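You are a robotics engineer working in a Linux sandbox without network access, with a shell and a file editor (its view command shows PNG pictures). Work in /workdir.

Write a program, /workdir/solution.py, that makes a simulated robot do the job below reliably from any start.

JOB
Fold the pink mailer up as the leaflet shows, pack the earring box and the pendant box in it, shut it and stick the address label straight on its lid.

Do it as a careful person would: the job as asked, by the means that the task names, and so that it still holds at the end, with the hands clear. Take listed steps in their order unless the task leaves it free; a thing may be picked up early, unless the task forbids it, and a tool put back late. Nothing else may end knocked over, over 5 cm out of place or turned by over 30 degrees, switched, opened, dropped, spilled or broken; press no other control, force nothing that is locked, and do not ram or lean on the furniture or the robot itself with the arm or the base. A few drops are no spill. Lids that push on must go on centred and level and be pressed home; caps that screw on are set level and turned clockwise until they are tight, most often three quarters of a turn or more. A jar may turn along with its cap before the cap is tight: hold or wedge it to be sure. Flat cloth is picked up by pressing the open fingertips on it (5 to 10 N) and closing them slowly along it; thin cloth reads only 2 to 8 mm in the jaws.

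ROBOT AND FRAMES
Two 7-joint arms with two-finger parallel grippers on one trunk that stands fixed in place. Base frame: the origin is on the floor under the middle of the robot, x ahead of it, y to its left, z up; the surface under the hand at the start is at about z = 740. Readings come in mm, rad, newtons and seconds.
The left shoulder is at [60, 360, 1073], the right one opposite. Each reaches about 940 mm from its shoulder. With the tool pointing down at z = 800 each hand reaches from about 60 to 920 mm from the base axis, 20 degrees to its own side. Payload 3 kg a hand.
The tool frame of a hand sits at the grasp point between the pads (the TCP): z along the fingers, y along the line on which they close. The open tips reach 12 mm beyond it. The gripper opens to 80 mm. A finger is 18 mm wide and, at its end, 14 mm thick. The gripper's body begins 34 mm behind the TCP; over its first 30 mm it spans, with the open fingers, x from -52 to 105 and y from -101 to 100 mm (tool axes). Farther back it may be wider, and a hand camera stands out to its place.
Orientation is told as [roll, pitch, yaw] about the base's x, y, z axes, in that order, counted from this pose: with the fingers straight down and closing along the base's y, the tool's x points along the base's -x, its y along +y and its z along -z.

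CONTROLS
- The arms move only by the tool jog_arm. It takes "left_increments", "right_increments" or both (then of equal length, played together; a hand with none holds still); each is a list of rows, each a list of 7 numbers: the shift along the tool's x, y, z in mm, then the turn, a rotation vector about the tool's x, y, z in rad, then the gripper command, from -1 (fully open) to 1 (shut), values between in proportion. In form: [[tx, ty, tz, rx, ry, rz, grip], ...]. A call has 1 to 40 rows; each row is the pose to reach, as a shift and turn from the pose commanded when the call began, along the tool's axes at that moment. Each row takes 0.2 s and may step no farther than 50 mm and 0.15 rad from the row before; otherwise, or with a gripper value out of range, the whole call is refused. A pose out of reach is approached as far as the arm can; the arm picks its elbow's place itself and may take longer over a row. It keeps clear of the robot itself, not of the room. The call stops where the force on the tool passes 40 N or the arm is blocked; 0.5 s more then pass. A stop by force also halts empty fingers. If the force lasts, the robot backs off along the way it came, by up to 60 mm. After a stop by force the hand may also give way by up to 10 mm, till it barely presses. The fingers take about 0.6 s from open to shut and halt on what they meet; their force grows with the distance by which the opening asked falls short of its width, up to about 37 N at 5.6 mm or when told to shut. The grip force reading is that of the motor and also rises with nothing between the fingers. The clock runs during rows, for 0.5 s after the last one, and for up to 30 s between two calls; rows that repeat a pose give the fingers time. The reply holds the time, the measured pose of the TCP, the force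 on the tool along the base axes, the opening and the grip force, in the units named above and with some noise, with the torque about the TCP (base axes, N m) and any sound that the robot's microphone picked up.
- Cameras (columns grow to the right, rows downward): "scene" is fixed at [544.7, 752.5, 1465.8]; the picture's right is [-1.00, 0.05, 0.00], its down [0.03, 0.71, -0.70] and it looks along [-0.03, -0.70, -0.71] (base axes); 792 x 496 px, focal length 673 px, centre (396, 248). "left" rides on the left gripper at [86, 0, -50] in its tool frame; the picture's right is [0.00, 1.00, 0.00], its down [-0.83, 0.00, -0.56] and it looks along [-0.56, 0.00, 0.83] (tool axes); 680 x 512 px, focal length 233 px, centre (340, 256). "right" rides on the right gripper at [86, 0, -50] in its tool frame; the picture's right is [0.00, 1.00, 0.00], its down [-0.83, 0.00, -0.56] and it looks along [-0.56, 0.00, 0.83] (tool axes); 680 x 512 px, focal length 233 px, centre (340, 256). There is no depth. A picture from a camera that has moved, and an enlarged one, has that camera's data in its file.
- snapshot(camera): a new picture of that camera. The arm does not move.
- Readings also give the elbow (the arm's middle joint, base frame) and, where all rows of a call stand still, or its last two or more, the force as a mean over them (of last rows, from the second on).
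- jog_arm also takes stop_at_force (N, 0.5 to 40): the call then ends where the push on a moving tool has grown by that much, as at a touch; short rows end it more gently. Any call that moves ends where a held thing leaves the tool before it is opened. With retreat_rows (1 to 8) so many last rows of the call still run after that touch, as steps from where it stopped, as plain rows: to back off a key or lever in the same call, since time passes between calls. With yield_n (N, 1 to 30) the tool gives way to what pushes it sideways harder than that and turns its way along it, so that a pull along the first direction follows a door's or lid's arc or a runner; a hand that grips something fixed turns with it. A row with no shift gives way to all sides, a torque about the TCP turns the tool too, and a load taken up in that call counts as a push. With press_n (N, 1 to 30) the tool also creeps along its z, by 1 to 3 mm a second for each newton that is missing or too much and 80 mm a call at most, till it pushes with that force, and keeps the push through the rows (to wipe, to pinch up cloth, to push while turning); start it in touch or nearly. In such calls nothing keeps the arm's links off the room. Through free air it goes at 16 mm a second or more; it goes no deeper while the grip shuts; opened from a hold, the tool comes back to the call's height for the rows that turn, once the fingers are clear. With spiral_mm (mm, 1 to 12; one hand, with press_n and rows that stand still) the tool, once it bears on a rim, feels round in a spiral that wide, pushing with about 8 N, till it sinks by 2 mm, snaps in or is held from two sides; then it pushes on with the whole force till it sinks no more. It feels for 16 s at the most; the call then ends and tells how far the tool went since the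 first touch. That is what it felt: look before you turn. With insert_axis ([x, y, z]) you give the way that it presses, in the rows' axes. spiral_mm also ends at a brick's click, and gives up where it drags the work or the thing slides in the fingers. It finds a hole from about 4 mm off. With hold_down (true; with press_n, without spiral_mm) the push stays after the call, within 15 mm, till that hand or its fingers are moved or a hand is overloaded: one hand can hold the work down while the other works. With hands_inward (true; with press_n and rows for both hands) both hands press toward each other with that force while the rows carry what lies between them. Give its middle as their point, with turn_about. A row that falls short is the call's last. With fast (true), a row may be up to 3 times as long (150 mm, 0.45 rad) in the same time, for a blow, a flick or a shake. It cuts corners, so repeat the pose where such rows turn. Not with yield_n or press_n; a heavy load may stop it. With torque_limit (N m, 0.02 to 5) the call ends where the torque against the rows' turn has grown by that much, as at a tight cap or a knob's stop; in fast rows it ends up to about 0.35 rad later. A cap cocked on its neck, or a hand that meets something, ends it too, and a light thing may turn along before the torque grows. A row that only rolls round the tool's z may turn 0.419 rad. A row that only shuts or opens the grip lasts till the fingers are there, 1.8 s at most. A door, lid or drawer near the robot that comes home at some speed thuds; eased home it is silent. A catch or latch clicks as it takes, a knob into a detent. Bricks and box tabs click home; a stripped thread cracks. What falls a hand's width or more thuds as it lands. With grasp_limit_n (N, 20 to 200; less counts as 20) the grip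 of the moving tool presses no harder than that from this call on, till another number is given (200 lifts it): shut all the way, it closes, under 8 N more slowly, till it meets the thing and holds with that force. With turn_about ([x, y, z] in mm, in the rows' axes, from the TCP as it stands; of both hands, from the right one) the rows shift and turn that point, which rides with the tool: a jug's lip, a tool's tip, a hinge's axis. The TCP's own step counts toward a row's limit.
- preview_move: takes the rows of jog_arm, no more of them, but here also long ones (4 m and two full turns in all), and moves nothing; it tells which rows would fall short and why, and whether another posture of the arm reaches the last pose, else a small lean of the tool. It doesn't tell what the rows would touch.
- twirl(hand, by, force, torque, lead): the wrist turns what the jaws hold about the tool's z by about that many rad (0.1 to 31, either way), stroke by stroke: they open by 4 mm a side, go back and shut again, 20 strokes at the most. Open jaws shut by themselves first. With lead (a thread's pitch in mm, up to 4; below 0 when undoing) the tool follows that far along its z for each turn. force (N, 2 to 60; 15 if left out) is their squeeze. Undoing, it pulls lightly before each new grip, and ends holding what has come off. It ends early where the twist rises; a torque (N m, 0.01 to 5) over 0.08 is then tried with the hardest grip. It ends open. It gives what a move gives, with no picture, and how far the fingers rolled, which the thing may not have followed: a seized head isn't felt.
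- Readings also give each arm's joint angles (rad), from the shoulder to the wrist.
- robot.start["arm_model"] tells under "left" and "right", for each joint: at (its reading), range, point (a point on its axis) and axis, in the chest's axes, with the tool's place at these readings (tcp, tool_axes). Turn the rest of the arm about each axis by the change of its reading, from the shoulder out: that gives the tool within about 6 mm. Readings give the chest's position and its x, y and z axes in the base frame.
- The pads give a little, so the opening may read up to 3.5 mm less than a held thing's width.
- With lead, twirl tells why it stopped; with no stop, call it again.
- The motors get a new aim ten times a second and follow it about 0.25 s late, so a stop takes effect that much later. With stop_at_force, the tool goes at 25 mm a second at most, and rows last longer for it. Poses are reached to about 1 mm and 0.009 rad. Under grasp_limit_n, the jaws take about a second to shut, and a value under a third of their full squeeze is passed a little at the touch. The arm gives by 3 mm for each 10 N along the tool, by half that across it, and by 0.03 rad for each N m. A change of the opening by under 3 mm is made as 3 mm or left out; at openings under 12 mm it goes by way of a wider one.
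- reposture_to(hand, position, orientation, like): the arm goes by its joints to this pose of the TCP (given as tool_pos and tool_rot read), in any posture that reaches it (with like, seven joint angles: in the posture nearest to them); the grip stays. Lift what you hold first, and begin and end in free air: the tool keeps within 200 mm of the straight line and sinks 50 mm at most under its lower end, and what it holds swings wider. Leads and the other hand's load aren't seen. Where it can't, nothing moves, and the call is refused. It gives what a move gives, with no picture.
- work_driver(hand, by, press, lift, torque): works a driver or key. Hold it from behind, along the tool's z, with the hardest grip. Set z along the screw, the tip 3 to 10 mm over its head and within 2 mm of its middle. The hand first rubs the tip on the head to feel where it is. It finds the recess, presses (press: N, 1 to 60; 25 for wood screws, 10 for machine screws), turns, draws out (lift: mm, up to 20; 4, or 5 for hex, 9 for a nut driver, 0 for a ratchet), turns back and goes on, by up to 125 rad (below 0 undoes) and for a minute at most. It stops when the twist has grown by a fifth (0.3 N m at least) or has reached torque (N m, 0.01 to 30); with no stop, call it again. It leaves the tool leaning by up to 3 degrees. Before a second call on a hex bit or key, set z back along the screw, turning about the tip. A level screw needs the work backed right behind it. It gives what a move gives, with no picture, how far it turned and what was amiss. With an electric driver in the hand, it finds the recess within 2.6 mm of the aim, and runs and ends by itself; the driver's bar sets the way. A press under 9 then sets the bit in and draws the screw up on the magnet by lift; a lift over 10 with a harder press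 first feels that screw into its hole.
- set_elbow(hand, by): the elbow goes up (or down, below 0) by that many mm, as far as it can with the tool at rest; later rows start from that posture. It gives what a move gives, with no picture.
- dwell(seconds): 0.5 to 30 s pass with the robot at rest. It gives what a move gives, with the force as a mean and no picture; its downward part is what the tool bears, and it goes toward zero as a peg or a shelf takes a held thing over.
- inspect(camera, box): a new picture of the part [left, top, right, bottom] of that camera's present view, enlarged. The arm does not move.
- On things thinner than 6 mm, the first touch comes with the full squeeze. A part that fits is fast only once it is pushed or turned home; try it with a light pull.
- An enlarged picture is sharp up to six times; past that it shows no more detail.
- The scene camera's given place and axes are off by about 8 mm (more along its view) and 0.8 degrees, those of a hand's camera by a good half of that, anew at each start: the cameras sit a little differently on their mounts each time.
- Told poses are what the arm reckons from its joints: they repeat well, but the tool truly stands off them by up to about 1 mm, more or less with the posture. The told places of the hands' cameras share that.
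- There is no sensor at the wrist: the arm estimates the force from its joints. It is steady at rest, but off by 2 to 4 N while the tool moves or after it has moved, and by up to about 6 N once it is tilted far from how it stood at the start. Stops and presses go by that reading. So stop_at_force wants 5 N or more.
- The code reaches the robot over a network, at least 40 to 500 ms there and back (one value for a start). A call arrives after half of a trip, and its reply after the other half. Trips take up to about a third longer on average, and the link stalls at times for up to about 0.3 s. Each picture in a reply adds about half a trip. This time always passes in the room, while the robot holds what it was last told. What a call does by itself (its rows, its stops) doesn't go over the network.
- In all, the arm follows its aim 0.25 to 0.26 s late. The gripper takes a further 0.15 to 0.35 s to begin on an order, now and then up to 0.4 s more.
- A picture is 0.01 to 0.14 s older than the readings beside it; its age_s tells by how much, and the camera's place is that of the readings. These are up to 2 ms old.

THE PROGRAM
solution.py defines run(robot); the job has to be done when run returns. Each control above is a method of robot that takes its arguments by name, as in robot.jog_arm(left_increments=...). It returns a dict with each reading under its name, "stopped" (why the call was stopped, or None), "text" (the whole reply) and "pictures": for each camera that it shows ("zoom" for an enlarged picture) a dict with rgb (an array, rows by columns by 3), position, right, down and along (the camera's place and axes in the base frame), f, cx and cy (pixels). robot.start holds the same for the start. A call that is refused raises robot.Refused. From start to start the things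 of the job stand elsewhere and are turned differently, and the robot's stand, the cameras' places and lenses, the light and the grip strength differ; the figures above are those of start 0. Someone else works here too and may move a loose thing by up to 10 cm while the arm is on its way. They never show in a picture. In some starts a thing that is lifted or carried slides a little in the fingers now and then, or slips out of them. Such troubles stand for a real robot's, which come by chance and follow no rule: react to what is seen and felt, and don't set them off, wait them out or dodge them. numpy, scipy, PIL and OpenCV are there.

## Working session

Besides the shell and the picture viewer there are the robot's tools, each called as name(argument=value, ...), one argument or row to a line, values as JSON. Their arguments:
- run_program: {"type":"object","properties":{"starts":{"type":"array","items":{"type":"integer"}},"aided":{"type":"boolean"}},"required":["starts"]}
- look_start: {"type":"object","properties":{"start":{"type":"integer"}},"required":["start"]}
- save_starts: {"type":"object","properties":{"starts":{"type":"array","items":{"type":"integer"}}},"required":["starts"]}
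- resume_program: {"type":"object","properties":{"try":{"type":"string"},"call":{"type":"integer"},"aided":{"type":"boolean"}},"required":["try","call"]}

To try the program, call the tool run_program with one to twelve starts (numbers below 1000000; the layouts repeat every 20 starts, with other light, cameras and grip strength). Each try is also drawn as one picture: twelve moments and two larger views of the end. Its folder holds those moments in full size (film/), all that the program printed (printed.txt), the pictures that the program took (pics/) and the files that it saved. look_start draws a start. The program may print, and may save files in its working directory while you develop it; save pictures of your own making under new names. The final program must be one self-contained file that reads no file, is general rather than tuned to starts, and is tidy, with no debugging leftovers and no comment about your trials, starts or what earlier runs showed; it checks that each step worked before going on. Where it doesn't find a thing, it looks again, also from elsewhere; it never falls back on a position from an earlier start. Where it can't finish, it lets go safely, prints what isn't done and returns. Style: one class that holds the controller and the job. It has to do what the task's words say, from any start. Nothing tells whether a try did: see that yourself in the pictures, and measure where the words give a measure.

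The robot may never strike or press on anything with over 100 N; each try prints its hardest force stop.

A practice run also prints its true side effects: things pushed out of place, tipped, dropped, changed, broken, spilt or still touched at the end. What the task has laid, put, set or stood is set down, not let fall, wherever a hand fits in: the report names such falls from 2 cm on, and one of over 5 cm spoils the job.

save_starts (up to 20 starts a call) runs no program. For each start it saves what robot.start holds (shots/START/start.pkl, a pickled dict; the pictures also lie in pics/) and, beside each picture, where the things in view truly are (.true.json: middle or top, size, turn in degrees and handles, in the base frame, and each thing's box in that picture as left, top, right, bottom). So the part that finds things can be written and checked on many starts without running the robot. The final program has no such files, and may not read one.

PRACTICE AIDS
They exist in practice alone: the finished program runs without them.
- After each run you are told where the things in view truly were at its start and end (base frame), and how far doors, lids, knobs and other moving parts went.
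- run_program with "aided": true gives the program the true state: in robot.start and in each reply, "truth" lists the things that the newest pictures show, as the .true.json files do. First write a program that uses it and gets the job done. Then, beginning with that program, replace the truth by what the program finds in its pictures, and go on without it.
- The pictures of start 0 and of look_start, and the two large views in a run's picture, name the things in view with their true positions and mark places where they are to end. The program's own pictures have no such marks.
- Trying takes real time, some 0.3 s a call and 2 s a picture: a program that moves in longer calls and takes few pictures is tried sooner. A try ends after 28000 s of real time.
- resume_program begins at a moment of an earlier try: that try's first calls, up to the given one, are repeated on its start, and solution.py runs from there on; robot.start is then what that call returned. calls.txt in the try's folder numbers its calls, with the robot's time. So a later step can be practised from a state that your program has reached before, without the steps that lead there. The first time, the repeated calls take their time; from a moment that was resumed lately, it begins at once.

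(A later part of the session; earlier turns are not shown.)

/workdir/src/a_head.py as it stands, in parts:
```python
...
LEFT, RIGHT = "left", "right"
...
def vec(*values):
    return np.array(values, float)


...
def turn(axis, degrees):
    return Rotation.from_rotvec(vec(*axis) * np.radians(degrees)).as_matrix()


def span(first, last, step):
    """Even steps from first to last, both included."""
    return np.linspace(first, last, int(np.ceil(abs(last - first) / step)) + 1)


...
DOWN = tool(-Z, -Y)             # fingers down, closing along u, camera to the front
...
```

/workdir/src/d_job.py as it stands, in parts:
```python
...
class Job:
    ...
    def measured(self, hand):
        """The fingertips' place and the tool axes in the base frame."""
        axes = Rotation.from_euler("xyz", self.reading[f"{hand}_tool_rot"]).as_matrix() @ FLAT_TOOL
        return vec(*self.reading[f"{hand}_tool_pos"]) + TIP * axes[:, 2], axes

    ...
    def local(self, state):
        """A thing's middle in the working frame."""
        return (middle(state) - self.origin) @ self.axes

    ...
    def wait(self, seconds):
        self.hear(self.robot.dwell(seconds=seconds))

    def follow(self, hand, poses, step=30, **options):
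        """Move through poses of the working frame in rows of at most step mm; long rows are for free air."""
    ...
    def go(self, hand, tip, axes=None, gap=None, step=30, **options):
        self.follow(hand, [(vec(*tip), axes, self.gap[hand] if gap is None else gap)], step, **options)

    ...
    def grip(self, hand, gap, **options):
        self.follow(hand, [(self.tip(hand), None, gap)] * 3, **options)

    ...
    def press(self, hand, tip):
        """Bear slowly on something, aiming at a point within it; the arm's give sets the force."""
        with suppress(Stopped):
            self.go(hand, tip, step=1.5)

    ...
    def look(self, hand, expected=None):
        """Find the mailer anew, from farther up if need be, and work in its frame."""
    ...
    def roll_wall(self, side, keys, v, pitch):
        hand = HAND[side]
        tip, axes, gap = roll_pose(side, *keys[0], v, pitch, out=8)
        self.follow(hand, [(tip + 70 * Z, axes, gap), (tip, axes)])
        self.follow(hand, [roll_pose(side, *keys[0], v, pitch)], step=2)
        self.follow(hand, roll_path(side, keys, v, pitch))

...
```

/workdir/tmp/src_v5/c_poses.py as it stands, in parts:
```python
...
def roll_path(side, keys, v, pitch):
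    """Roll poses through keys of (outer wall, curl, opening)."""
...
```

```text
truly, at the start (base frame, mm): pink mailer middle [494.0, 24.0, 741.0], turned -63.0 degrees; earring box middle [506.0, 353.0, 760.0], turned -112.0 degrees; pink mailer inside top [498.0, 26.0, 743.0], turned -63.0 degrees; pendant box middle [607.0, 311.0, 760.0], turned -112.0 degrees; address label middle [563.0, -308.0, 815.0], turned -84.0 degrees; order board middle [561.0, 330.0, 745.0], turned -112.0 degrees; pink mailer right wall top middle [562.0, -107.0, 741.0], turned to 0.0 degrees (shut 90.0, open 0.0); pink mailer right inner wall middle [578.0, -136.0, 741.0], turned to 0.0 degrees (shut 90.0, open 0.0); pink mailer right outer wall middle [547.0, -77.0, 741.0], turned to -0.0 degrees (shut 90.0, open 0.0); pink mailer right back ear middle [616.0, -30.0, 741.0], turned to 0.0 degrees (shut 90.0, open 0.0); pink mailer right front ear middle [468.0, -106.0, 741.0], turned to -0.0 degrees (shut 90.0, open 0.0); pink mailer left lid wing middle [600.0, 185.0, 741.0], turned to 0.0 degrees (shut 90.0, open 0.0); label feeder middle [606.0, -303.0, 777.0], turned -84.0 degrees; pink mailer right lid wing middle [687.0, 18.0, 741.0], turned to 0.0 degrees (shut 90.0, open 0.0); pink mailer left back ear middle [521.0, 155.0, 741.0], turned to 0.0 degrees (shut 90.0, open 0.0); pink mailer back wall middle [570.0, 63.0, 741.0], turned to -0.0 degrees (shut 90.0, open 0.0)
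truly, at the end (base frame, mm): address label middle [520.0, 7.0, 802.0], turned -89.0 degrees; label feeder middle [605.0, -303.0, 777.0], turned -84.0 degrees; order board middle [561.0, 330.0, 745.0], turned -112.0 degrees; pink mailer left wall top middle [521.0, 110.0, 803.0], turned to 88.1 degrees (shut 90.0, open 0.0); pink mailer left outer wall middle [521.0, 113.0, 772.0], turned to 89.5 degrees (shut 90.0, open 0.0); pink mailer left inner wall middle [521.0, 106.0, 773.0], turned to 91.2 degrees (shut 90.0, open 0.0); pink mailer right wall top middle [523.0, -50.0, 803.0], turned to 88.7 degrees (shut 90.0, open 0.0); pink mailer right outer wall middle [523.0, -54.0, 772.0], turned to 89.5 degrees (shut 90.0, open 0.0); pink mailer lid middle [522.0, 30.0, 800.0], turned to 91.5 degrees (shut 90.0, open 0.0); pink mailer right inner wall middle [523.0, -47.0, 773.0], turned to 90.6 degrees (shut 90.0, open 0.0); pink mailer right lid wing middle [524.0, -42.0, 778.0], turned to 91.4 degrees (shut 90.0, open 0.0); pink mailer front wall middle [468.0, 29.0, 772.0], turned to 89.4 degrees (shut 90.0, open 0.0); pink mailer tuck flap middle [471.0, 29.0, 771.0], turned to 88.1 degrees (shut 90.0, open 0.0); pink mailer back wall middle [575.0, 30.0, 772.0], turned to 91.0 degrees (shut 90.0, open 0.0); black jar lid middle [660.0, 590.0, 747.0], turned 90.0 degrees
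truly, parts that move: pink mailer right wall top turns from 90 (shut) to 0 (open) degrees: 0 at the start, -0.1 to 99.1 on the way, 88.7 at the end; pink mailer right inner wall turns from 90 (shut) to 0 (open) degrees: 0 at the start, 0 to 100.5 on the way, 90.6 at the end; pink mailer right outer wall turns from 90 (shut) to 0 (open) degrees: -0 at the start, -0 to 90.4 on the way, 89.5 at the end; pink mailer right back ear turns from 90 (shut) to 0 (open) degrees: 0 at the start, 0 to 144.7 on the way, 89.5 at the end; pink mailer right front ear turns from 90 (shut) to 0 (open) degrees: -0 at the start, -28.4 to 147.5 on the way, 89.5 at the end; pink mailer left lid wing turns from 90 (shut) to 0 (open) degrees: 0 at the start, -0.2 to 161.8 on the way, 95.4 at the end; pink mailer right lid wing turns from 90 (shut) to 0 (open) degrees: 0 at the start, 0 to 155.4 on the way, 91.4 at the end; pink mailer left back ear turns from 90 (shut) to 0 (open) degrees: 0 at the start, 0 to 150.5 on the way, 89.5 at the end
The mailer is folded, packed, shut and labelled.

start 1009: the program ran to its end; ended at 845 s after 459 calls; force stops 10, the hardest at 59 N; side effects: none; picture: runs/089_start1009/film.png
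truly, at the start (base frame, mm): pink mailer middle [504.0, 39.0, 741.0], turned -77.0 degrees; earring box middle [487.0, 335.0, 760.0], turned -87.0 degrees; pink mailer inside top [508.0, 40.0, 743.0], turned -77.0 degrees; pendant box middle [597.0, 341.0, 760.0], turned -87.0 degrees; address label middle [493.0, -330.0, 815.0], turned -68.0 degrees; label feeder middle [532.0, -314.0, 777.0], turned -68.0 degrees; pink mailer right inner wall middle [545.0, -138.0, 741.0], turned to 0.0 degrees (shut 90.0, open 0.0); pink mailer right wall top middle [537.0, -105.0, 741.0], turned to 0.0 degrees (shut 90.0, open 0.0); pink mailer right outer wall middle [529.0, -72.0, 741.0], turned to -0.0 degrees (shut 90.0, open 0.0); pink mailer right back ear middle [608.0, -44.0, 741.0], turned to 0.0 degrees (shut 90.0, open 0.0); pink mailer right front ear middle [446.0, -81.0, 741.0], turned to -0.0 degrees (shut 90.0, open 0.0); order board middle [547.0, 338.0, 745.0], turned -87.0 degrees; pink mailer right lid wing middle [689.0, -15.0, 741.0], turned to 0.0 degrees (shut 90.0, open 0.0); pink mailer left inner wall middle [463.0, 215.0, 741.0], turned to 0.0 degrees (shut 90.0, open 0.0); pink mailer back wall middle [586.0, 58.0, 741.0], turned to -0.0 degrees (shut 90.0, open 0.0); pink mailer left wall top middle [471.0, 183.0, 741.0], turned to 0.0 degrees (shut 90.0, open 0.0)
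truly, at the end (base frame, mm): pink mailer middle [464.0, 95.0, 741.0], turned -104.0 degrees; earring box middle [487.0, 335.0, 760.0], turned -87.0 degrees; pink mailer inside top [467.0, 94.0, 743.0], turned -104.0 degrees; pendant box middle [597.0, 341.0, 760.0], turned -87.0 degrees; address label middle [493.0, -330.0, 815.0], turned -68.0 degrees; pink mailer left lid wing middle [540.0, 173.0, 855.0], turned to 0.2 degrees (shut 90.0, open 0.0); label feeder middle [532.0, -314.0, 777.0], turned -68.0 degrees; pink mailer left wall top middle [483.0, 173.0, 802.0], turned to 92.4 degrees (shut 90.0, open 0.0); order board middle [547.0, 338.0, 745.0], turned -87.0 degrees; pink mailer left outer wall middle [483.0, 176.0, 772.0], turned to 89.5 degrees (shut 90.0, open 0.0); pink mailer left front ear middle [453.0, 180.0, 771.0], turned to 89.5 degrees (shut 90.0, open 0.0); pink mailer left inner wall middle [482.0, 169.0, 772.0], turned to 86.9 degrees (shut 90.0, open 0.0); pink mailer lid middle [517.0, 82.0, 855.0], turned to 0.2 degrees (shut 90.0, open 0.0); pink mailer front wall middle [410.0, 108.0, 772.0], turned to 88.7 degrees (shut 90.0, open 0.0); pink mailer back wall middle [516.0, 82.0, 772.0], turned to 89.3 degrees (shut 90.0, open 0.0); pink mailer right lid wing middle [495.0, -10.0, 855.0], turned to 0.6 degrees (shut 90.0, open 0.0)
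truly, parts that move: pink mailer right inner wall turns from 90 (shut) to 0 (open) degrees: 0 at the start, -12.3 to 106.8 on the way, 6.7 at the end; pink mailer right wall top turns from 90 (shut) to 0 (open) degrees: 0 at the start, -0.1 to 129.5 on the way, 82 at the end; pink mailer right outer wall turns from 90 (shut) to 0 (open) degrees: -0 at the start, -0 to 90.4 on the way, 40.8 at the end; pink mailer right back ear turns from 90 (shut) to 0 (open) degrees: 0 at the start, 0 to 144.6 on the way, 84.5 at the end; pink mailer right front ear turns from 90 (shut) to 0 (open) degrees: -0 at the start, -35.2 to 146.8 on the way, 86.5 at the end; pink mailer right lid wing turns from 90 (shut) to 0 (open) degrees: 0 at the start, 0 to 0.6 on the way, 0.6 at the end; pink mailer left inner wall turns from 90 (shut) to 0 (open) degrees: 0 at the start, 0 to 101.2 on the way, 86.9 at the end; pink mailer back wall turns from 90 (shut) to 0 (open) degrees: -0 at the start, -0 to 90 on the way, 89.3 at the end
Could not lock the right wall: the tabs do not click
Could not lock the right wall: the right hand was stopped in row 7 (right hand): the force on the tool passed its limit at 45 N (the readings are from after the stop); the commanded pose is now the measured one
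Could not lock the right wall: the right hand was stopped in row 6 (right hand): the force on the tool passed its limit at 50 N (the readings are from after the stop); the commanded pose is now the measured one
Could not lock the right wall: the right hand was stopped in row 6 (right hand): the force on the tool passed its limit at 51 N (the readings are from after the stop); the commanded pose is now the measured one
Not done: lock the right wall; set the tray square; pack the pendant box; pack the earring box; fold the tuck flap and right lid wing; fold the left lid wing; shut the lid; stick the label on; press the label down
```

View /workdir/runs/089_start1009/film.png

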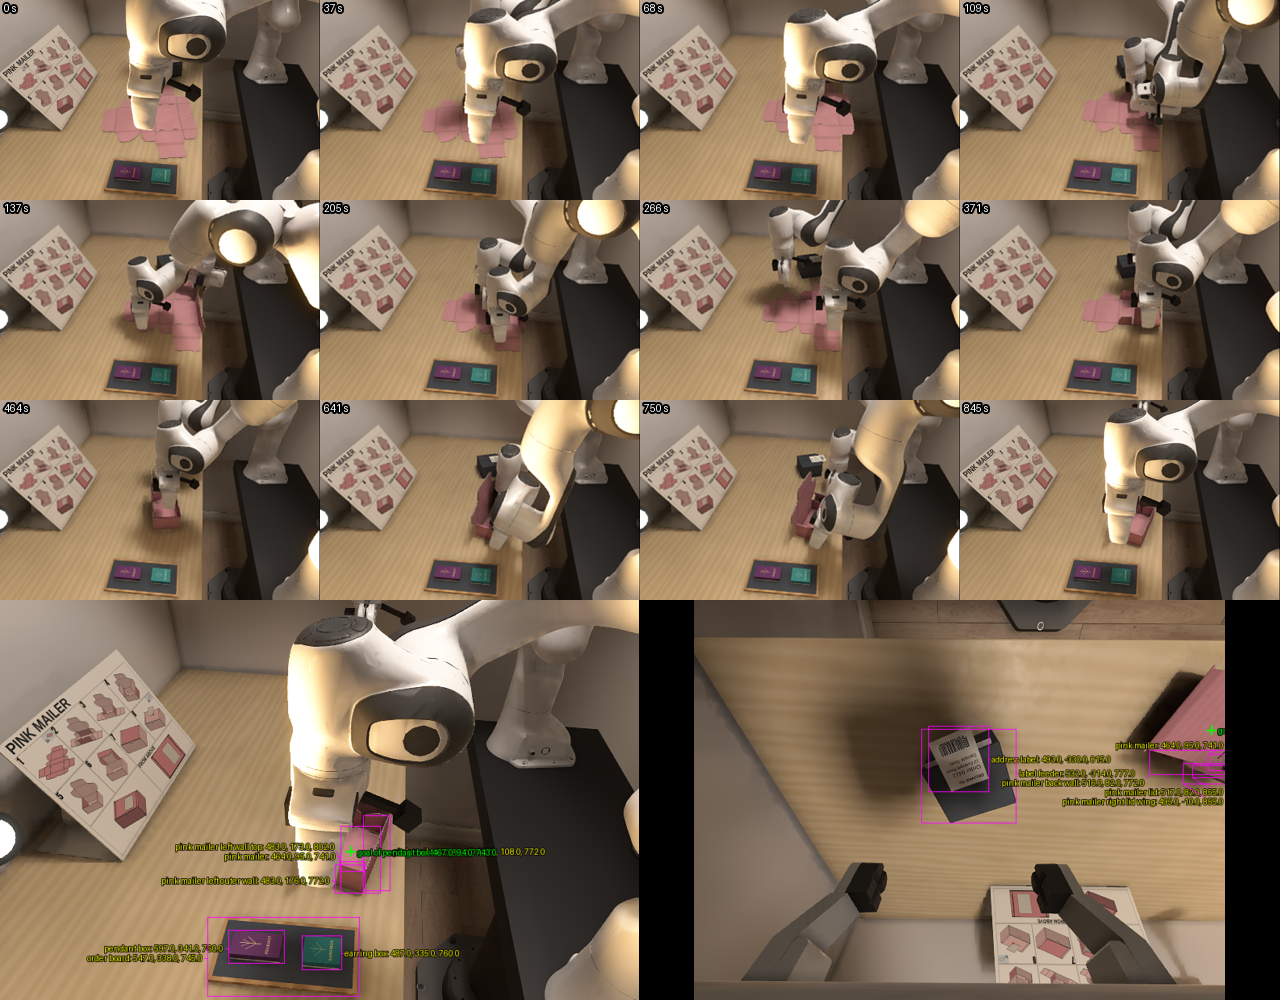

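```bash
cd /workdir; ls runs/089_start1009 runs/089_start1009/film; ls runs/089_start1009/pics | tail -30; tail -150 runs/089_start1009/calls.txt | cut -c1-220
```

```text
runs/089_start1009:
calls.txt
film
film.png
pics
printed.txt
solution.py

runs/089_start1009/film:
00_0s.png
01_37s.png
02_68s.png
03_109s.png
04_137s.png
05_205s.png
06_266s.png
07_371s.png
08_464s.png
09_641s.png
10_750s.png
11_845s.png
303_right.json
303_right.png
307_right.json
307_right.png
318_right.json
318_right.png
395_left.json
395_left.png
398_right.json
398_right.png
402_left.json
402_left.png
412_right.json
412_right.png
433_left.json
433_left.png
435_right.json
435_right.png
439_left.json
439_left.png
449_right.json
449_right.png
472_left.json
472_left.png
474_right.json
474_right.png
479_left.json
479_left.png
489_right.json
489_right.png
310 601.0 s jog_arm
311 605.5 s dwell
312 608.1 s jog_arm
313 610.3 s jog_arm
314 611.2 s jog_arm
315 612.2 s jog_arm
316 614.1 s jog_arm
317 615.5 s jog_arm
318 617.1 s dwell
319 619.9 s jog_arm
320 621.3 s jog_arm
321 625.9 s dwell
322 629.0 s jog_arm
323 631.4 s jog_arm
324 632.8 s jog_arm
325 635.0 s jog_arm
326 636.6 s jog_arm
327 638.1 s dwell
328 641.0 s jog_arm
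329 642.4 s jog_arm
330 646.9 s dwell
331 648.3 s jog_arm
332 649.9 s jog_arm
333 651.6 s jog_arm
334 654.1 s jog_arm
335 655.6 s jog_arm
336 657.2 s jog_arm
337 658.4 s jog_arm
338 659.4 s jog_arm
339 661.0 s jog_arm
340 663.1 s jog_arm
341 665.1 s reposture_to
342 666.0 s jog_arm
343 667.6 s jog_arm
344 668.4 s jog_arm
345 670.6 s jog_arm
346 671.4 s jog_arm
347 672.7 s reposture_to
348 673.8 s dwell
349 673.8 s snapshot
350 675.0 s dwell
351 675.0 s snapshot
352 678.1 s jog_arm
353 680.4 s jog_arm
354 681.5 s dwell
355 681.5 s snapshot
356 683.4 s jog_arm
357 684.3 s jog_arm
358 685.7 s jog_arm
359 687.3 s jog_arm
360 688.5 s jog_arm
361 692.9 s jog_arm
362 694.0 s jog_arm
363 696.4 s jog_arm
364 697.5 s dwell
365 697.5 s snapshot
366 701.4 s jog_arm
367 702.2 s jog_arm
368 703.2 s jog_arm
369 705.2 s jog_arm
370 707.0 s jog_arm
371 708.4 s jog_arm
372 709.9 s jog_arm
373 711.5 s jog_arm
374 713.1 s jog_arm
375 714.7 s jog_arm
376 716.2 s jog_arm
377 717.2 s jog_arm
378 718.8 s jog_arm
379 720.2 s jog_arm
380 721.5 s reposture_to
381 722.5 s jog_arm
382 723.9 s jog_arm
383 726.8 s jog_arm
384 727.9 s dwell
385 728.0 s snapshot
386 729.1 s dwell
387 729.2 s snapshot
388 731.8 s jog_arm
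389 733.5 s jog_arm
390 734.6 s dwell
391 734.7 s snapshot
392 736.2 s jog_arm
393 737.2 s jog_arm
394 738.6 s jog_arm
395 740.2 s jog_arm
396 741.4 s jog_arm
397 742.9 s jog_arm
398 744.2 s jog_arm
399 747.4 s jog_arm
400 748.4 s dwell
401 748.5 s snapshot
402 750.4 s jog_arm
403 751.8 s jog_arm
404 760.5 s jog_arm
405 762.0 s jog_arm
406 763.5 s jog_arm
407 765.2 s jog_arm
408 766.6 s jog_arm
409 768.2 s jog_arm
410 769.8 s jog_arm
411 771.3 s jog_arm
412 772.9 s jog_arm
413 774.6 s jog_arm
414 775.6 s jog_arm
415 777.2 s jog_arm
416 779.1 s jog_arm
417 780.8 s reposture_to
418 781.7 s jog_arm
419 783.1 s jog_arm
420 785.4 s jog_arm
421 787.1 s reposture_to
422 788.2 s dwell
423 788.2 s snapshot
424 789.4 s dwell
425 789.4 s snapshot
426 792.1 s jog_arm
427 793.9 s jog_arm
428 794.9 s dwell
429 795.0 s snapshot
430 796.6 s jog_arm
431 797.6 s jog_arm
432 799.0 s jog_arm
433 800.6 s jog_arm
434 801.9 s jog_arm
435 803.5 s jog_arm
436 804.7 s jog_arm
437 807.2 s jog_arm
438 808.3 s dwell
439 808.4 s snapshot
440 810.3 s jog_arm
441 811.7 s jog_arm
442 820.3 s jog_arm
443 821.4 s jog_arm
444 822.9 s jog_arm
445 824.6 s jog_arm
446 826.0 s jog_arm
447 827.6 s jog_arm
448 829.1 s jog_arm
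449 830.7 s jog_arm
450 832.3 s jog_arm
451 833.9 s jog_arm
452 834.9 s jog_arm
453 836.5 s jog_arm
454 837.8 s jog_arm
455 839.5 s reposture_to
456 840.4 s jog_arm
457 841.8 s jog_arm
458 844.2 s jog_arm
459 845.0 s reposture_to
```

```bash
cd /workdir && sed -n 255,330p runs/089_start1009/calls.txt | paste - - - - | column -t; ls runs/089_start1009/pics/*.png | xargs -n1 basename | tr '\n' ' '; ./lv 087_$(ls runs | grep ^087 | head -1 | sed 's/.*start//') '' 200 | sed -n '/=== 11/,/=== 12/p'
```

```text
000_left.png 000_right.png 000_scene.png 007_left.png 010_left.png 014_left.png 018_left.png 023_right.png 026_right.png 030_right.png 034_right.png 040_right.png 049_right.png 059_right.png 066_right.png 086_left.png 093_right.png 111_right.png 117_right.png 137_right.png 146_left.png 163_left.png 169_left.png 189_left.png 197_left.png 210_left.png 225_left.png 229_right.png 241_right.png 245_right.png 254_left.png 278_right.png 283_left.png 294_right.png 303_right.png 307_right.png 318_right.png 395_left.png 398_right.png 402_left.png 412_right.png 433_left.png 435_right.png 439_left.png 449_right.png 472_left.png 474_right.png 479_left.png 489_right.png === 11 lock the right wall #260 t=541
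 L#264 lock_right_wall:1154 r sh0.84 (460.6,82.5,-105.0)±0.2 err[0.6 1.5 -0. ] tilt0 lbe=84±3/90
 L#274 curl_wall:1022,lock_right_wall:1156 r sh0.84 (462.4,83.6,-105.5)±0.3 err[2.4 1.6 -0.5] tilt0 lbe=84±3/90 rwt*=21±5/24 riw*=3±6/3
 STOP 291 jog_arm stopped in row 6 (right hand): the force on the tool passed its limit at 40 N (the readings are from after the stop); the commanded pose is now the measured one | follow:1439,go:752,
 STOP 298 jog_arm stopped in row 10 (right hand): the held thing left the tool; the commanded pose is now the measured one | follow:1439,go:752,squeeze_wall:1055,lock_right_wall:1161
 STOP 300 jog_arm stopped in row 4 (right hand): the held thing left the tool; the commanded pose is now the measured one | follow:1439,squeeze_wall:1056,lock_right_wall:1161,attempt:624
=== 12 set the tray square #309 t=642bash: column: command not found
```

```bash
cd /workdir && sed -n 245,330p runs/089_start1009/calls.txt | paste - - - - ; cat lv; d=$(ls runs | grep ^087 | head -1); sed -n '/=== 11/,/=== 12/p' runs/$d/log.txt | cut -c1-230
```

```text
245 477.8 s jog_arm	246 479.2 s jog_arm	247 481.5 s jog_arm	248 482.7 s jog_arm
249 486.9 s jog_arm	250 488.1 s jog_arm	251 489.8 s jog_arm	252 490.9 s dwell
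253 491.0 s snapshot	254 493.1 s jog_arm	255 494.4 s jog_arm	256 498.2 s jog_arm
257 504.9 s dwell	258 507.3 s jog_arm	259 508.5 s jog_arm	260 510.0 s jog_arm
261 511.0 s dwell	262 511.1 s snapshot	263 512.3 s jog_arm	264 513.8 s jog_arm
265 514.9 s dwell	266 515.0 s snapshot	267 516.8 s jog_arm	268 518.0 s jog_arm
269 519.5 s jog_arm	270 524.3 s jog_arm	271 528.9 s dwell	272 530.7 s jog_arm
273 531.7 s jog_arm	274 532.5 s jog_arm	275 533.5 s dwell	276 533.6 s snapshot
277 535.3 s jog_arm	278 536.7 s jog_arm	279 545.3 s jog_arm	280 547.6 s jog_arm
281 548.6 s jog_arm	282 549.6 s jog_arm	283 551.4 s jog_arm	284 552.7 s jog_arm
285 555.0 s jog_arm	286 556.9 s jog_arm	287 558.5 s dwell	288 559.5 s jog_arm
289 560.7 s jog_arm	290 562.1 s jog_arm	291 566.6 s dwell	292 568.5 s jog_arm
293 569.7 s jog_arm	294 570.9 s jog_arm	295 572.3 s jog_arm	296 573.7 s jog_arm
297 575.7 s jog_arm	298 577.2 s jog_arm	299 578.8 s dwell	300 580.5 s jog_arm
301 581.9 s jog_arm	302 586.4 s dwell	303 589.5 s jog_arm	304 591.5 s jog_arm
305 592.9 s jog_arm	306 594.9 s jog_arm	307 596.4 s jog_arm	308 598.0 s dwell
309 599.6 s jog_arm	310 601.0 s jog_arm	311 605.5 s dwell	312 608.1 s jog_arm
313 610.3 s jog_arm	314 611.2 s jog_arm	315 612.2 s jog_arm	316 614.1 s jog_arm
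317 615.5 s jog_arm	318 617.1 s dwell	319 619.9 s jog_arm	320 621.3 s jog_arm
321 625.9 s dwell	322 629.0 s jog_arm	323 631.4 s jog_arm	324 632.8 s jog_arm
325 635.0 s jog_arm	326 636.6 s jog_arm	327 638.1 s dwell	328 641.0 s jog_arm
329 642.4 s jog_arm	330 646.9 s dwell		
#!/bin/bash
# ./lv RUN_START [pattern] [width] : stage, look and trouble lines (or lines matching the pattern)
r=${1%_*}; s=${1#*_}; f=$(printf "/workdir/runs/%03d_start%s/log.txt" $((10#$r)) $s)
if [ -z "$2" ]; then grep -vE '^ m#|^PRINT Not done' $f; grep -E '^ m#.*(heard|short|stop|force)' $f | sed 's/hand out of reach, approached as far as the arm can//'; else grep -E "$2" $f; fi | sed -e 's/  */ /g' -e 's/\[ /[/g' | cut -c1-${3:-220}
=== 11 lock the right wall #260 t=541
 m#261 carry:1131,lock_right_wall:1152 l[-79.7 -38.   35.5] e[1.1 0.5 1.8] a0.2 F[1 0 5] g9.6 oF[ 0  1 -2] q4:0.36 
 m#262 lock_right_wall:1153 r[200.   0. 130.] e[-0.7 -0.2  0. ] a0.3 F[ 0  0 -1] g0.0 oF[ 0 -1  7] q4:0.41 
 L#264 lock_right_wall:1154 r sh0.84 (460.6,82.5,-105.0)±0.2 err[ 0.6  1.5 -0. ] tilt0 lbe=84±3/90
 m#265 lift_edge:941,curl_wall:1018,lock_right_wall:1156 r[229.3  -0.    5.5] e[ 0.2 -1.2 -0.8] a0.5 F[ 1 -1 -1] g0.0 oF[ 0 -2  6] q4:0.49 
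 m#266 lift_edge:942,curl_wall:1018,lock_right_wall:1156 r[229.3  -0.   -0. ] e[ 0.2 -1.3  0.9] a0.3 F[0 0 3] g0.0 oF[-1  0  7] q4:0.50 
 m#267 feel_edge:931,lift_edge:944,curl_wall:1018,lock_right_wall:1156 r[220.7   0.   -0. ] e[ 2.9 -0.7  1. ] a0.6 F[12 -3  7] g0.0 oF[-2  0  4] q7:0.49 
 m#268 lift_edge:945,curl_wall:1018,lock_right_wall:1156 r[188.3   0.   59.2] e[ 0.2 -0.6  0.1] a0.4 F[4 0 2] g0.0 oF[-5 -2  8] q4:0.51 
 m#270 curl_wall:1020,lock_right_wall:1156 r[233.3   0.   69.2] e[-0.7 -0.7 -0.3] a0.4 F[-2 -1 -3] g0.0 oF[-1  0  4] q4:0.39 
 m#271 curl_wall:1021,lock_right_wall:1156 r[233.3   0.   77.2] e[-0.6 -0.8  0. ] a0.4 F[-1 -2  0] g0.0 oF[-1  0  5] q4:0.38 
 m#272 curl_wall:1021,lock_right_wall:1156 r[233.3   0.  100. ] e[-0.4 -0.   0.2] a0.4 F[2 1 0] g0.0 oF[0 1 3] q4:0.36 
 L#274 curl_wall:1022,lock_right_wall:1156 r sh0.84 (462.4,83.6,-105.5)±0.3 err[ 2.4  1.6 -0.5] tilt0 lbe=84±3/90 rwt*=21±5/24 riw*=3±6/3
 m#275 roll_wall:1029,lock_right_wall:1157 r[250.7  -5.   17.7] e[-0.7 -0.9  0.7] a0.4 F[-2 -1 -1] g50.2 oF[-2 -3  6] q4:0.40 
 m#276 roll_wall:1030,lock_right_wall:1157 r[242.7  -5.   17.7] e[ 1.1 -1.   0.6] a0.5 F[3 0 0] g49.4 oF[-3  0  2] q4:0.41 
 m#278 roll_wall:1031,lock_right_wall:1157 r[76.2 -5.  31.4] e[-0.2 -1.3 -0. ] a0.5 F[0 1 0] g21.1 oF[-4 -2  5] q7:0.50 
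 m#279 squeeze_wall:1055,lock_right_wall:1161 r[76. -5. 28.] e[-0.1 -1.2  3. ] a0.5 F[ 6 -2  9] g21.3 oF[-3  1  0] q7:0.50 
 m#280 squeeze_wall:1056,lock_right_wall:1161 r[78.7 -5.  27. ] e[-0.2 -0.9  3.1] a0.4 F[ 4 -3 16] g17.3 oF[-3  1  0] q7:0.47 
 m#281 squeeze_wall:1057,lock_right_wall:1161 r[79. -5. 24.] e[-1.4 -1.2  4.9] a0.6 F[ 3 -1 11] g17.8 oF[-3 -1  0] q7:0.50 
 m#282 press:769,squeeze_wall:1058,lock_right_wall:1161 r[79. -5. 15.] e[-1.7 -0.8  9.6] a0.5 F[ 4 -1 25] g18.9 oF[-5 -1  3] q7:0.48 
 m#283 squeeze_wall:1059,lock_right_wall:1161 r[79. -5. 15.] e[-1.1 -0.8  9.4] a0.7 F[ 7 -3 25] g17.3 oF[-4  0  0] q7:0.48 
 m#285 squeeze_wall:1061,lock_right_wall:1161 r[79. -5. 15.] e[-0.2 -0.3  9.1] a1.1 F[ 0 -1 -1] g26.2 oF[-2 -3  4] q7:0.49 
 m#286 press:769,squeeze_wall:1062,lock_right_wall:1161 r[79. -5. 10.] e[-1.3 -0.1  9.8] a0.4 F[ 6 -3 24] g26.2 oF[-1  1  0] q7:0.46 
 m#288 squeeze_wall:1055,lock_right_wall:1161 r[76. -5. 28.] e[ 0.8 -0.7 -1.3] a0.4 F[ 2  0 -2] g21.0 oF[-4  0  1] q7:0.49 
 m#289 squeeze_wall:1056,lock_right_wall:1161 r[78.7 -5.  27. ] e[ 0.7 -1.1 -0.6] a0.6 F[ 2  2 -2] g15.4 oF[-2  0  0] q7:0.46 
 m#290 squeeze_wall:1057,lock_right_wall:1161 r[79. -5. 24.] e[ 0.5 -1.2 -0.1] a0.5 F[ 4 -1  0] g15.5 oF[-3  1  0] q7:0.49 
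 STOP 291 jog_arm stopped in row 6 (right hand): the force on the tool passed its limit at 40 N (the readings are from after the stop); the commanded pose is now the measured one | follow:1439,go:752,press:769,squeeze_wall:1058
 m#292 press:769,squeeze_wall:1058,lock_right_wall:1161 r[79.  -5.  14.5] e[-0.7  0.1  5.2] a0.4 F[ 7 -2 12] g16.2 oF[-4  1  1] q7:0.47 
 m#293 squeeze_wall:1059,lock_right_wall:1161 r[79.  -5.  14.5] e[-0.2  0.1  5.2] a0.7 F[ 9 -3 12] g14.2 oF[-5  2  1] q7:0.48 
 m#295 squeeze_wall:1061,lock_right_wall:1161 r[79.  -5.  14.5] e[-1.4  0.4  3.9] a0.4 F[ 4 -2  6] g26.6 oF[-4  0  1] q7:0.47 
 m#296 press:769,squeeze_wall:1062,lock_right_wall:1161 r[79.  -5.   9.5] e[-1.8  0.5  8.8] a0.7 F[ 7 -4 17] g26.6 oF[-3  0  1] q7:0.47 
 STOP 298 jog_arm stopped in row 10 (right hand): the held thing left the tool; the commanded pose is now the measured one | follow:1439,go:752,squeeze_wall:1055,lock_right_wall:1161
 m#299 squeeze_wall:1055,lock_right_wall:1161 r[76. -5. 28.] e[ 0.6 -0.5 -0.6] a0.1 F[ 2 -1 -3] g20.2 oF[-4 -1  2] q7:0.50 
 STOP 300 jog_arm stopped in row 4 (right hand): the held thing left the tool; the commanded pose is now the measured one | follow:1439,squeeze_wall:1056,lock_right_wall:1161,attempt:624
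 m#301 squeeze_wall:1056,lock_right_wall:1161 r[78.7 -5.  27. ] e[ 0.2 -0.1  0.1] a0.4 F[-1 -2 -3] g15.0 oF[-1  0  1] q7:0.46 
 m#302 squeeze_wall:1057,lock_right_wall:1161 r[79. -5. 24.] e[0.8 0.  0.2] a0.1 F[ 0 -2 -2] g13.8 oF[0 1 1] q7:0.50 
 m#303 press:769,squeeze_wall:1058,lock_right_wall:1161 r[79. -5. 14.] e[-0.1  0.6  5.8] a0.3 F[ 3 -2 11] g14.1 oF[-2  1  1] q7:0.49 
 m#304 squeeze_wall:1059,lock_right_wall:1161 r[79. -5. 14.] e[0.8 0.4 5.6] a0.9 F[ 4 -2 12] g12.3 oF[-1  2  1] q7:0.50 
 m#306 squeeze_wall:1061,lock_right_wall:1161 r[79. -5. 14.] e[1.9 0.4 5.7] a0.6 F[ 2 -1 -1] g26.2 oF[-1  0  1] q7:0.49 
 m#307 press:769,squeeze_wall:1062,lock_right_wall:1161 r[79. -5.  9.] e[-0.9  0.9  8.7] a0.6 F[ 8 -3 22] g26.2 oF[-2 -1  0] q7:0.48  heard: click, click
 m#308 squeeze_wall:1064,lock_right_wall:1161 r[79. -5. 17.] e[0.  0.7 1. ] a0.1 F[1 1 2] g26.2 oF[-2 -1  0] q7:0.49 
 m#309 squeeze_wall:1064,lock_right_wall:1161 r[ 79.  -5. 150.] e[ 0.6 -0.   0.2] a0.2 F[ 0  0 -1] g26.2 oF[-1 -1  0] q7:0.73 
=== 12 set the tray square #309 t=642
```

```bash
cd /workdir && for f in runs/08[4-7]*/log.txt; do echo -n "$(dirname $f | cut -c6-): "; for s in lock_left_wall lock_right_wall; do echo -n "$s $(grep -E '^ m#' $f | grep -E "squeeze_wall:[0-9]+,$s" | grep -cE '\[-?76\. +-[58]\. +28\.\]')  "; done; echo; done; grep -n "def squeeze_wall" -A18 src/d_job.py | head -3; cat /tmp/x.py | head -30
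```

```text
084_start3: lock_left_wall 1  lock_right_wall 2  
084_start5: lock_left_wall 1  lock_right_wall 4  
084_start6: lock_left_wall 1  lock_right_wall 2  
084_start7: lock_left_wall 2  lock_right_wall 1  
086_start210: lock_left_wall 1  lock_right_wall 1  
086_start231: lock_left_wall 1  lock_right_wall 1  
086_start252: lock_left_wall 1  lock_right_wall 3  
086_start273: lock_left_wall 1  lock_right_wall 1  
086_start294: lock_left_wall 2  lock_right_wall 1  
086_start315: lock_left_wall 1  lock_right_wall 1  
086_start336: lock_left_wall 1  lock_right_wall 1  
086_start357: lock_left_wall 1  lock_right_wall 1  
087_start252: lock_left_wall 1  lock_right_wall 3  
087_start418: lock_left_wall 1  lock_right_wall 1  
087_start439: lock_left_wall 1  lock_right_wall 1  
087_start440: lock_left_wall 1  lock_right_wall 1  
087_start461: lock_left_wall 1  lock_right_wall 1  
087_start482: lock_left_wall 1  lock_right_wall 1  
498:    def squeeze_wall(self, side, v):
499-        """Straddle a rolled wall, squeeze its tabs over their slots and press them in with the palm."""
500-        hand = HAND[side]
def pr(s,hand,tag=''):
    s.robot.snapshot(camera=hand); T=s.robot.fresh; t=T.get('pink mailer')
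    _p('PROBE',tag,t and (t['centre'],t['yaw'],t['tilt']),'est',vec(s.mailer['x'],s.mailer['y'],s.mailer['yaw']),*[f"{_ab(k[12:])}={v['now']:.0f}" for k,v in sorted(T.items()) if 'now' in v and abs(v['now'])>1],'ff',s.reading['right_finger_force'],'M',s.reading['right_moment'])
def exp(self):
        self.go(LEFT, (-240, 30, 160))
        self.go(RIGHT, (130, 120, 130), DOWN, gap=30)
        self.look(RIGHT)
        ear = self.mailer["right back ear"]
        self.follow(RIGHT, [back_ear_pinch(0, ear, 60)])
        self.follow(RIGHT, [back_ear_pinch(0, ear)], step=12)
        self.pinch(RIGHT)
        poses = [back_ear_pinch(a, np.interp(a, [30, 72], [ear, 48])) for a in [*span(2, 45, 2.05), *span(47, 90, 2.7)]]
        start = vec(*(self.mailer[key] for key in ("x", "y", "yaw")))
        for k in range(0,22,4):
            n=min(22,k+4)
            self.haul(RIGHT, poses[k:n], start+(vec(*self.RAISE_PLACE)-start)*n/22); pr(self,LEFT,n)
```

```bash
cd /workdir && ./mk2 12
```

```text
(no output)
```

run_program(
  starts=[1009],
  aided=true,
)

```text
start 1009: the program ran to its end; ended at 569 s after 290 calls; force stops 0; side effects: order box left side is still touched; order box left inner is still touched; picture: runs/090_start1009/film.png
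truly, at the start (base frame, mm): pink mailer middle [504.0, 39.0, 741.0], turned -77.0 degrees; earring box middle [487.0, 335.0, 760.0], turned -87.0 degrees; pink mailer inside top [508.0, 40.0, 743.0], turned -77.0 degrees; pendant box middle [597.0, 341.0, 760.0], turned -87.0 degrees; address label middle [493.0, -330.0, 815.0], turned -68.0 degrees; label feeder middle [532.0, -314.0, 777.0], turned -68.0 degrees; pink mailer right inner wall middle [545.0, -138.0, 741.0], turned to 0.0 degrees (shut 90.0, open 0.0); pink mailer right wall top middle [537.0, -105.0, 741.0], turned to 0.0 degrees (shut 90.0, open 0.0); pink mailer right outer wall middle [529.0, -72.0, 741.0], turned to -0.0 degrees (shut 90.0, open 0.0); pink mailer right back ear middle [608.0, -44.0, 741.0], turned to 0.0 degrees (shut 90.0, open 0.0); pink mailer right front ear middle [446.0, -81.0, 741.0], turned to -0.0 degrees (shut 90.0, open 0.0); order board middle [547.0, 338.0, 745.0], turned -87.0 degrees; pink mailer right lid wing middle [689.0, -15.0, 741.0], turned to 0.0 degrees (shut 90.0, open 0.0); pink mailer left inner wall middle [463.0, 215.0, 741.0], turned to 0.0 degrees (shut 90.0, open 0.0); pink mailer back wall middle [586.0, 58.0, 741.0], turned to -0.0 degrees (shut 90.0, open 0.0); pink mailer left wall top middle [471.0, 183.0, 741.0], turned to 0.0 degrees (shut 90.0, open 0.0)
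truly, at the end (base frame, mm): pink mailer middle [457.0, 82.0, 742.0], turned -105.0 degrees; earring box middle [487.0, 335.0, 760.0], turned -87.0 degrees; pink mailer inside top [461.0, 81.0, 743.0], turned -105.0 degrees; pendant box middle [597.0, 341.0, 760.0], turned -87.0 degrees; address label middle [493.0, -330.0, 815.0], turned -68.0 degrees; pink mailer left front ear middle [448.0, 167.0, 771.0], turned to 89.8 degrees (shut 90.0, open 0.0); pink mailer left wall top middle [477.0, 158.0, 803.0], turned to 90.3 degrees (shut 90.0, open 0.0); pink mailer left inner wall middle [476.0, 156.0, 773.0], turned to 90.2 degrees (shut 90.0, open 0.0); pink mailer left outer wall middle [478.0, 162.0, 772.0], turned to 90.3 degrees (shut 90.0, open 0.0); pink mailer right lid wing middle [486.0, -24.0, 855.0], turned to 0.5 degrees (shut 90.0, open 0.0); pink mailer front wall middle [404.0, 96.0, 772.0], turned to 89.2 degrees (shut 90.0, open 0.0); pink mailer right wall top middle [436.0, 4.0, 803.0], turned to 89.5 degrees (shut 90.0, open 0.0); pink mailer tuck flap middle [511.0, 67.0, 934.0], turned to 0.0 degrees (shut 90.0, open 0.0); pink mailer lid middle [511.0, 67.0, 855.0], turned to 0.2 degrees (shut 90.0, open 0.0); pink mailer left lid wing middle [535.0, 159.0, 855.0], turned to 0.2 degrees (shut 90.0, open 0.0); pink mailer back wall middle [510.0, 68.0, 772.0], turned to 89.2 degrees (shut 90.0, open 0.0)
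truly, parts that move: pink mailer right inner wall turns from 90 (shut) to 0 (open) degrees: 0 at the start, 0 to 102.1 on the way, 89.9 at the end; pink mailer right wall top turns from 90 (shut) to 0 (open) degrees: 0 at the start, -0.1 to 99.1 on the way, 89.5 at the end; pink mailer right outer wall turns from 90 (shut) to 0 (open) degrees: -0 at the start, -0 to 90.4 on the way, 89.5 at the end; pink mailer right back ear turns from 90 (shut) to 0 (open) degrees: 0 at the start, 0 to 144.3 on the way, 89.5 at the end; pink mailer right front ear turns from 90 (shut) to 0 (open) degrees: -0 at the start, -28.8 to 147.3 on the way, 89.5 at the end; pink mailer right lid wing turns from 90 (shut) to 0 (open) degrees: 0 at the start, 0 to 0.6 on the way, 0.5 at the end; pink mailer left inner wall turns from 90 (shut) to 0 (open) degrees: 0 at the start, 0 to 99 on the way, 90.2 at the end; pink mailer back wall turns from 90 (shut) to 0 (open) degrees: -0 at the start, -0 to 89.2 on the way, 89.2 at the end
The mailer is folded, packed, shut and labelled.
```

```bash
cd /workdir && cat > /tmp/x.py <<'E'
def pr(s,tag='',cam=None):
    T={}
    for c in cam or (RIGHT,):
        s.robot.snapshot(camera=c); T.update(s.robot.fresh)
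    t=T.get('pink mailer'); g=lambda k:('%.0f'%T['pink mailer '+k]['now'] if 'pink mailer '+k in T else '?')
    _p('PROBE',tag,'o/t/i',g('right outer wall'),g('right wall top'),g('right inner wall'),'ears',g('right front ear'),g('right back ear'),'fw/bw',g('front wall'),g('back wall'),t and ('tilt',t['tilt'],'off',s.local(dict(zip('xyz',t['centre']))),round(t['yaw']-s.mailer['yaw'],1)),'ff',s.reading['right_finger_force'])
def exp(self):
    for h in self.aim: self.aim[h]=self.measured(h)
    self.gap={LEFT:0,RIGHT:0}
    self.look(RIGHT,{"right wall top": 22, "right inner wall": 5}); pr(self,'start')
    keys=[(0, 28, 50), (20, 35, 60), (45, 45, 70), (70, 55, 70), (90, 65, 70), (90, 90, 70),(90, 110, 60), (90, 130, 45), (90, 150, 30), (90, 165, 20)]
    self.roll_wall(1,keys[:5],-5,0); pr(self,keys[4])
    for a,b in zip(keys[4:],keys[5:]):
        self.follow(RIGHT,roll_path(1,[a,b],-5,0)); pr(self,b)
    side,v,hand=1,-5,RIGHT
    for harder in range(2):
        self.go(hand, (side * 76, v, 28), DOWN, gap=20, step=2); pr(self,'a')
        self.follow(hand, [(vec(side * 78.7, v, 27), turn(Y, side * lean) @ DOWN, 15) for lean in span(0, 7 + harder, 1.5)]); pr(self,'b')
        self.go(hand, (side * 79, v, 24), DOWN, step=1); pr(self,'c')
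        self.press(hand, (side * 79, v, 15 - harder / 2)); pr(self,'d')
        self.grip(hand, 0); self.wait(1); pr(self,'e')
        self.grip(hand, 26); self.press(hand, (side * 79, v, 10 - harder / 2)); pr(self,'f')
        if self.clicks: break
        self.wait(4)
E
./mk2 x 90_1009 11
```

```text
resume 090_start1009 call 261
```

resume_program(
  try="089_start1009",
  call=274,
  aided=true,
)

```text
start 1009: the program ran to its end; ended at 560 s after 28 calls; force stops 3, the hardest at 47 N; side effects: order box right side is still touched; order box right inner is still touched; order box left side is still touched; order box left inner is still touched; picture: runs/091_start1009/film.png
truly, at the start (base frame, mm): pink mailer middle [504.0, 39.0, 741.0], turned -77.0 degrees; earring box middle [487.0, 335.0, 760.0], turned -87.0 degrees; pink mailer inside top [508.0, 40.0, 743.0], turned -77.0 degrees; pendant box middle [597.0, 341.0, 760.0], turned -87.0 degrees; address label middle [493.0, -330.0, 815.0], turned -68.0 degrees; label feeder middle [532.0, -314.0, 777.0], turned -68.0 degrees; pink mailer right inner wall middle [545.0, -138.0, 741.0], turned to 0.0 degrees (shut 90.0, open 0.0); pink mailer right wall top middle [537.0, -105.0, 741.0], turned to 0.0 degrees (shut 90.0, open 0.0); pink mailer right outer wall middle [529.0, -72.0, 741.0], turned to -0.0 degrees (shut 90.0, open 0.0); pink mailer right back ear middle [608.0, -44.0, 741.0], turned to 0.0 degrees (shut 90.0, open 0.0); pink mailer right front ear middle [446.0, -81.0, 741.0], turned to -0.0 degrees (shut 90.0, open 0.0); order board middle [547.0, 338.0, 745.0], turned -87.0 degrees; pink mailer right lid wing middle [689.0, -15.0, 741.0], turned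 to 0.0 degrees (shut 90.0, open 0.0); pink mailer left inner wall middle [463.0, 215.0, 741.0], turned to 0.0 degrees (shut 90.0, open 0.0); pink mailer back wall middle [586.0, 58.0, 741.0], turned to -0.0 degrees (shut 90.0, open 0.0); pink mailer left wall top middle [471.0, 183.0, 741.0], turned to 0.0 degrees (shut 90.0, open 0.0)
truly, at the end (base frame, mm): pink mailer middle [460.0, 85.0, 742.0], turned -104.0 degrees; earring box middle [487.0, 335.0, 760.0], turned -87.0 degrees; pink mailer inside top [464.0, 84.0, 743.0], turned -104.0 degrees; pendant box middle [597.0, 341.0, 760.0], turned -87.0 degrees; address label middle [493.0, -330.0, 815.0], turned -68.0 degrees; pink mailer right inner wall middle [441.0, 11.0, 773.0], turned to 98.1 degrees (shut 90.0, open 0.0); pink mailer right outer wall middle [439.0, 5.0, 772.0], turned to 90.2 degrees (shut 90.0, open 0.0); pink mailer left front ear middle [450.0, 170.0, 771.0], turned to 89.8 degrees (shut 90.0, open 0.0); pink mailer right wall top middle [440.0, 8.0, 803.0], turned to 82.3 degrees (shut 90.0, open 0.0); pink mailer right front ear middle [410.0, 16.0, 771.0], turned to 89.7 degrees (shut 90.0, open 0.0); pink mailer right back ear middle [470.0, 0.0, 771.0], turned to 89.7 degrees (shut 90.0, open 0.0); pink mailer left wall top middle [480.0, 162.0, 802.0], turned to 91.2 degrees (shut 90.0, open 0.0); pink mailer left inner wall middle [479.0, 159.0, 772.0], turned to 89.2 degrees (shut 90.0, open 0.0); pink mailer left outer wall middle [481.0, 166.0, 772.0], turned to 90.3 degrees (shut 90.0, open 0.0); pink mailer left back ear middle [510.0, 155.0, 771.0], turned to 89.8 degrees (shut 90.0, open 0.0); pink mailer front wall middle [407.0, 99.0, 772.0], turned to 88.7 degrees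 (shut 90.0, open 0.0)
truly, parts that move: pink mailer right inner wall turns from 90 (shut) to 0 (open) degrees: 0 at the start, 0 to 102.8 on the way, 98.1 at the end; pink mailer right wall top turns from 90 (shut) to 0 (open) degrees: 0 at the start, -0.1 to 98.6 on the way, 82.3 at the end; pink mailer right outer wall turns from 90 (shut) to 0 (open) degrees: -0 at the start, -0 to 90.4 on the way, 90.2 at the end; pink mailer right back ear turns from 90 (shut) to 0 (open) degrees: 0 at the start, 0 to 144.6 on the way, 89.7 at the end; pink mailer right front ear turns from 90 (shut) to 0 (open) degrees: -0 at the start, -35.2 to 146.8 on the way, 89.7 at the end; pink mailer right lid wing turns from 90 (shut) to 0 (open) degrees: 0 at the start, 0 to 0.6 on the way, 0.6 at the end; pink mailer left inner wall turns from 90 (shut) to 0 (open) degrees: 0 at the start, 0 to 101.2 on the way, 89.2 at the end; pink mailer back wall turns from 90 (shut) to 0 (open) degrees: -0 at the start, -0 to 90 on the way, 89.6 at the end
```

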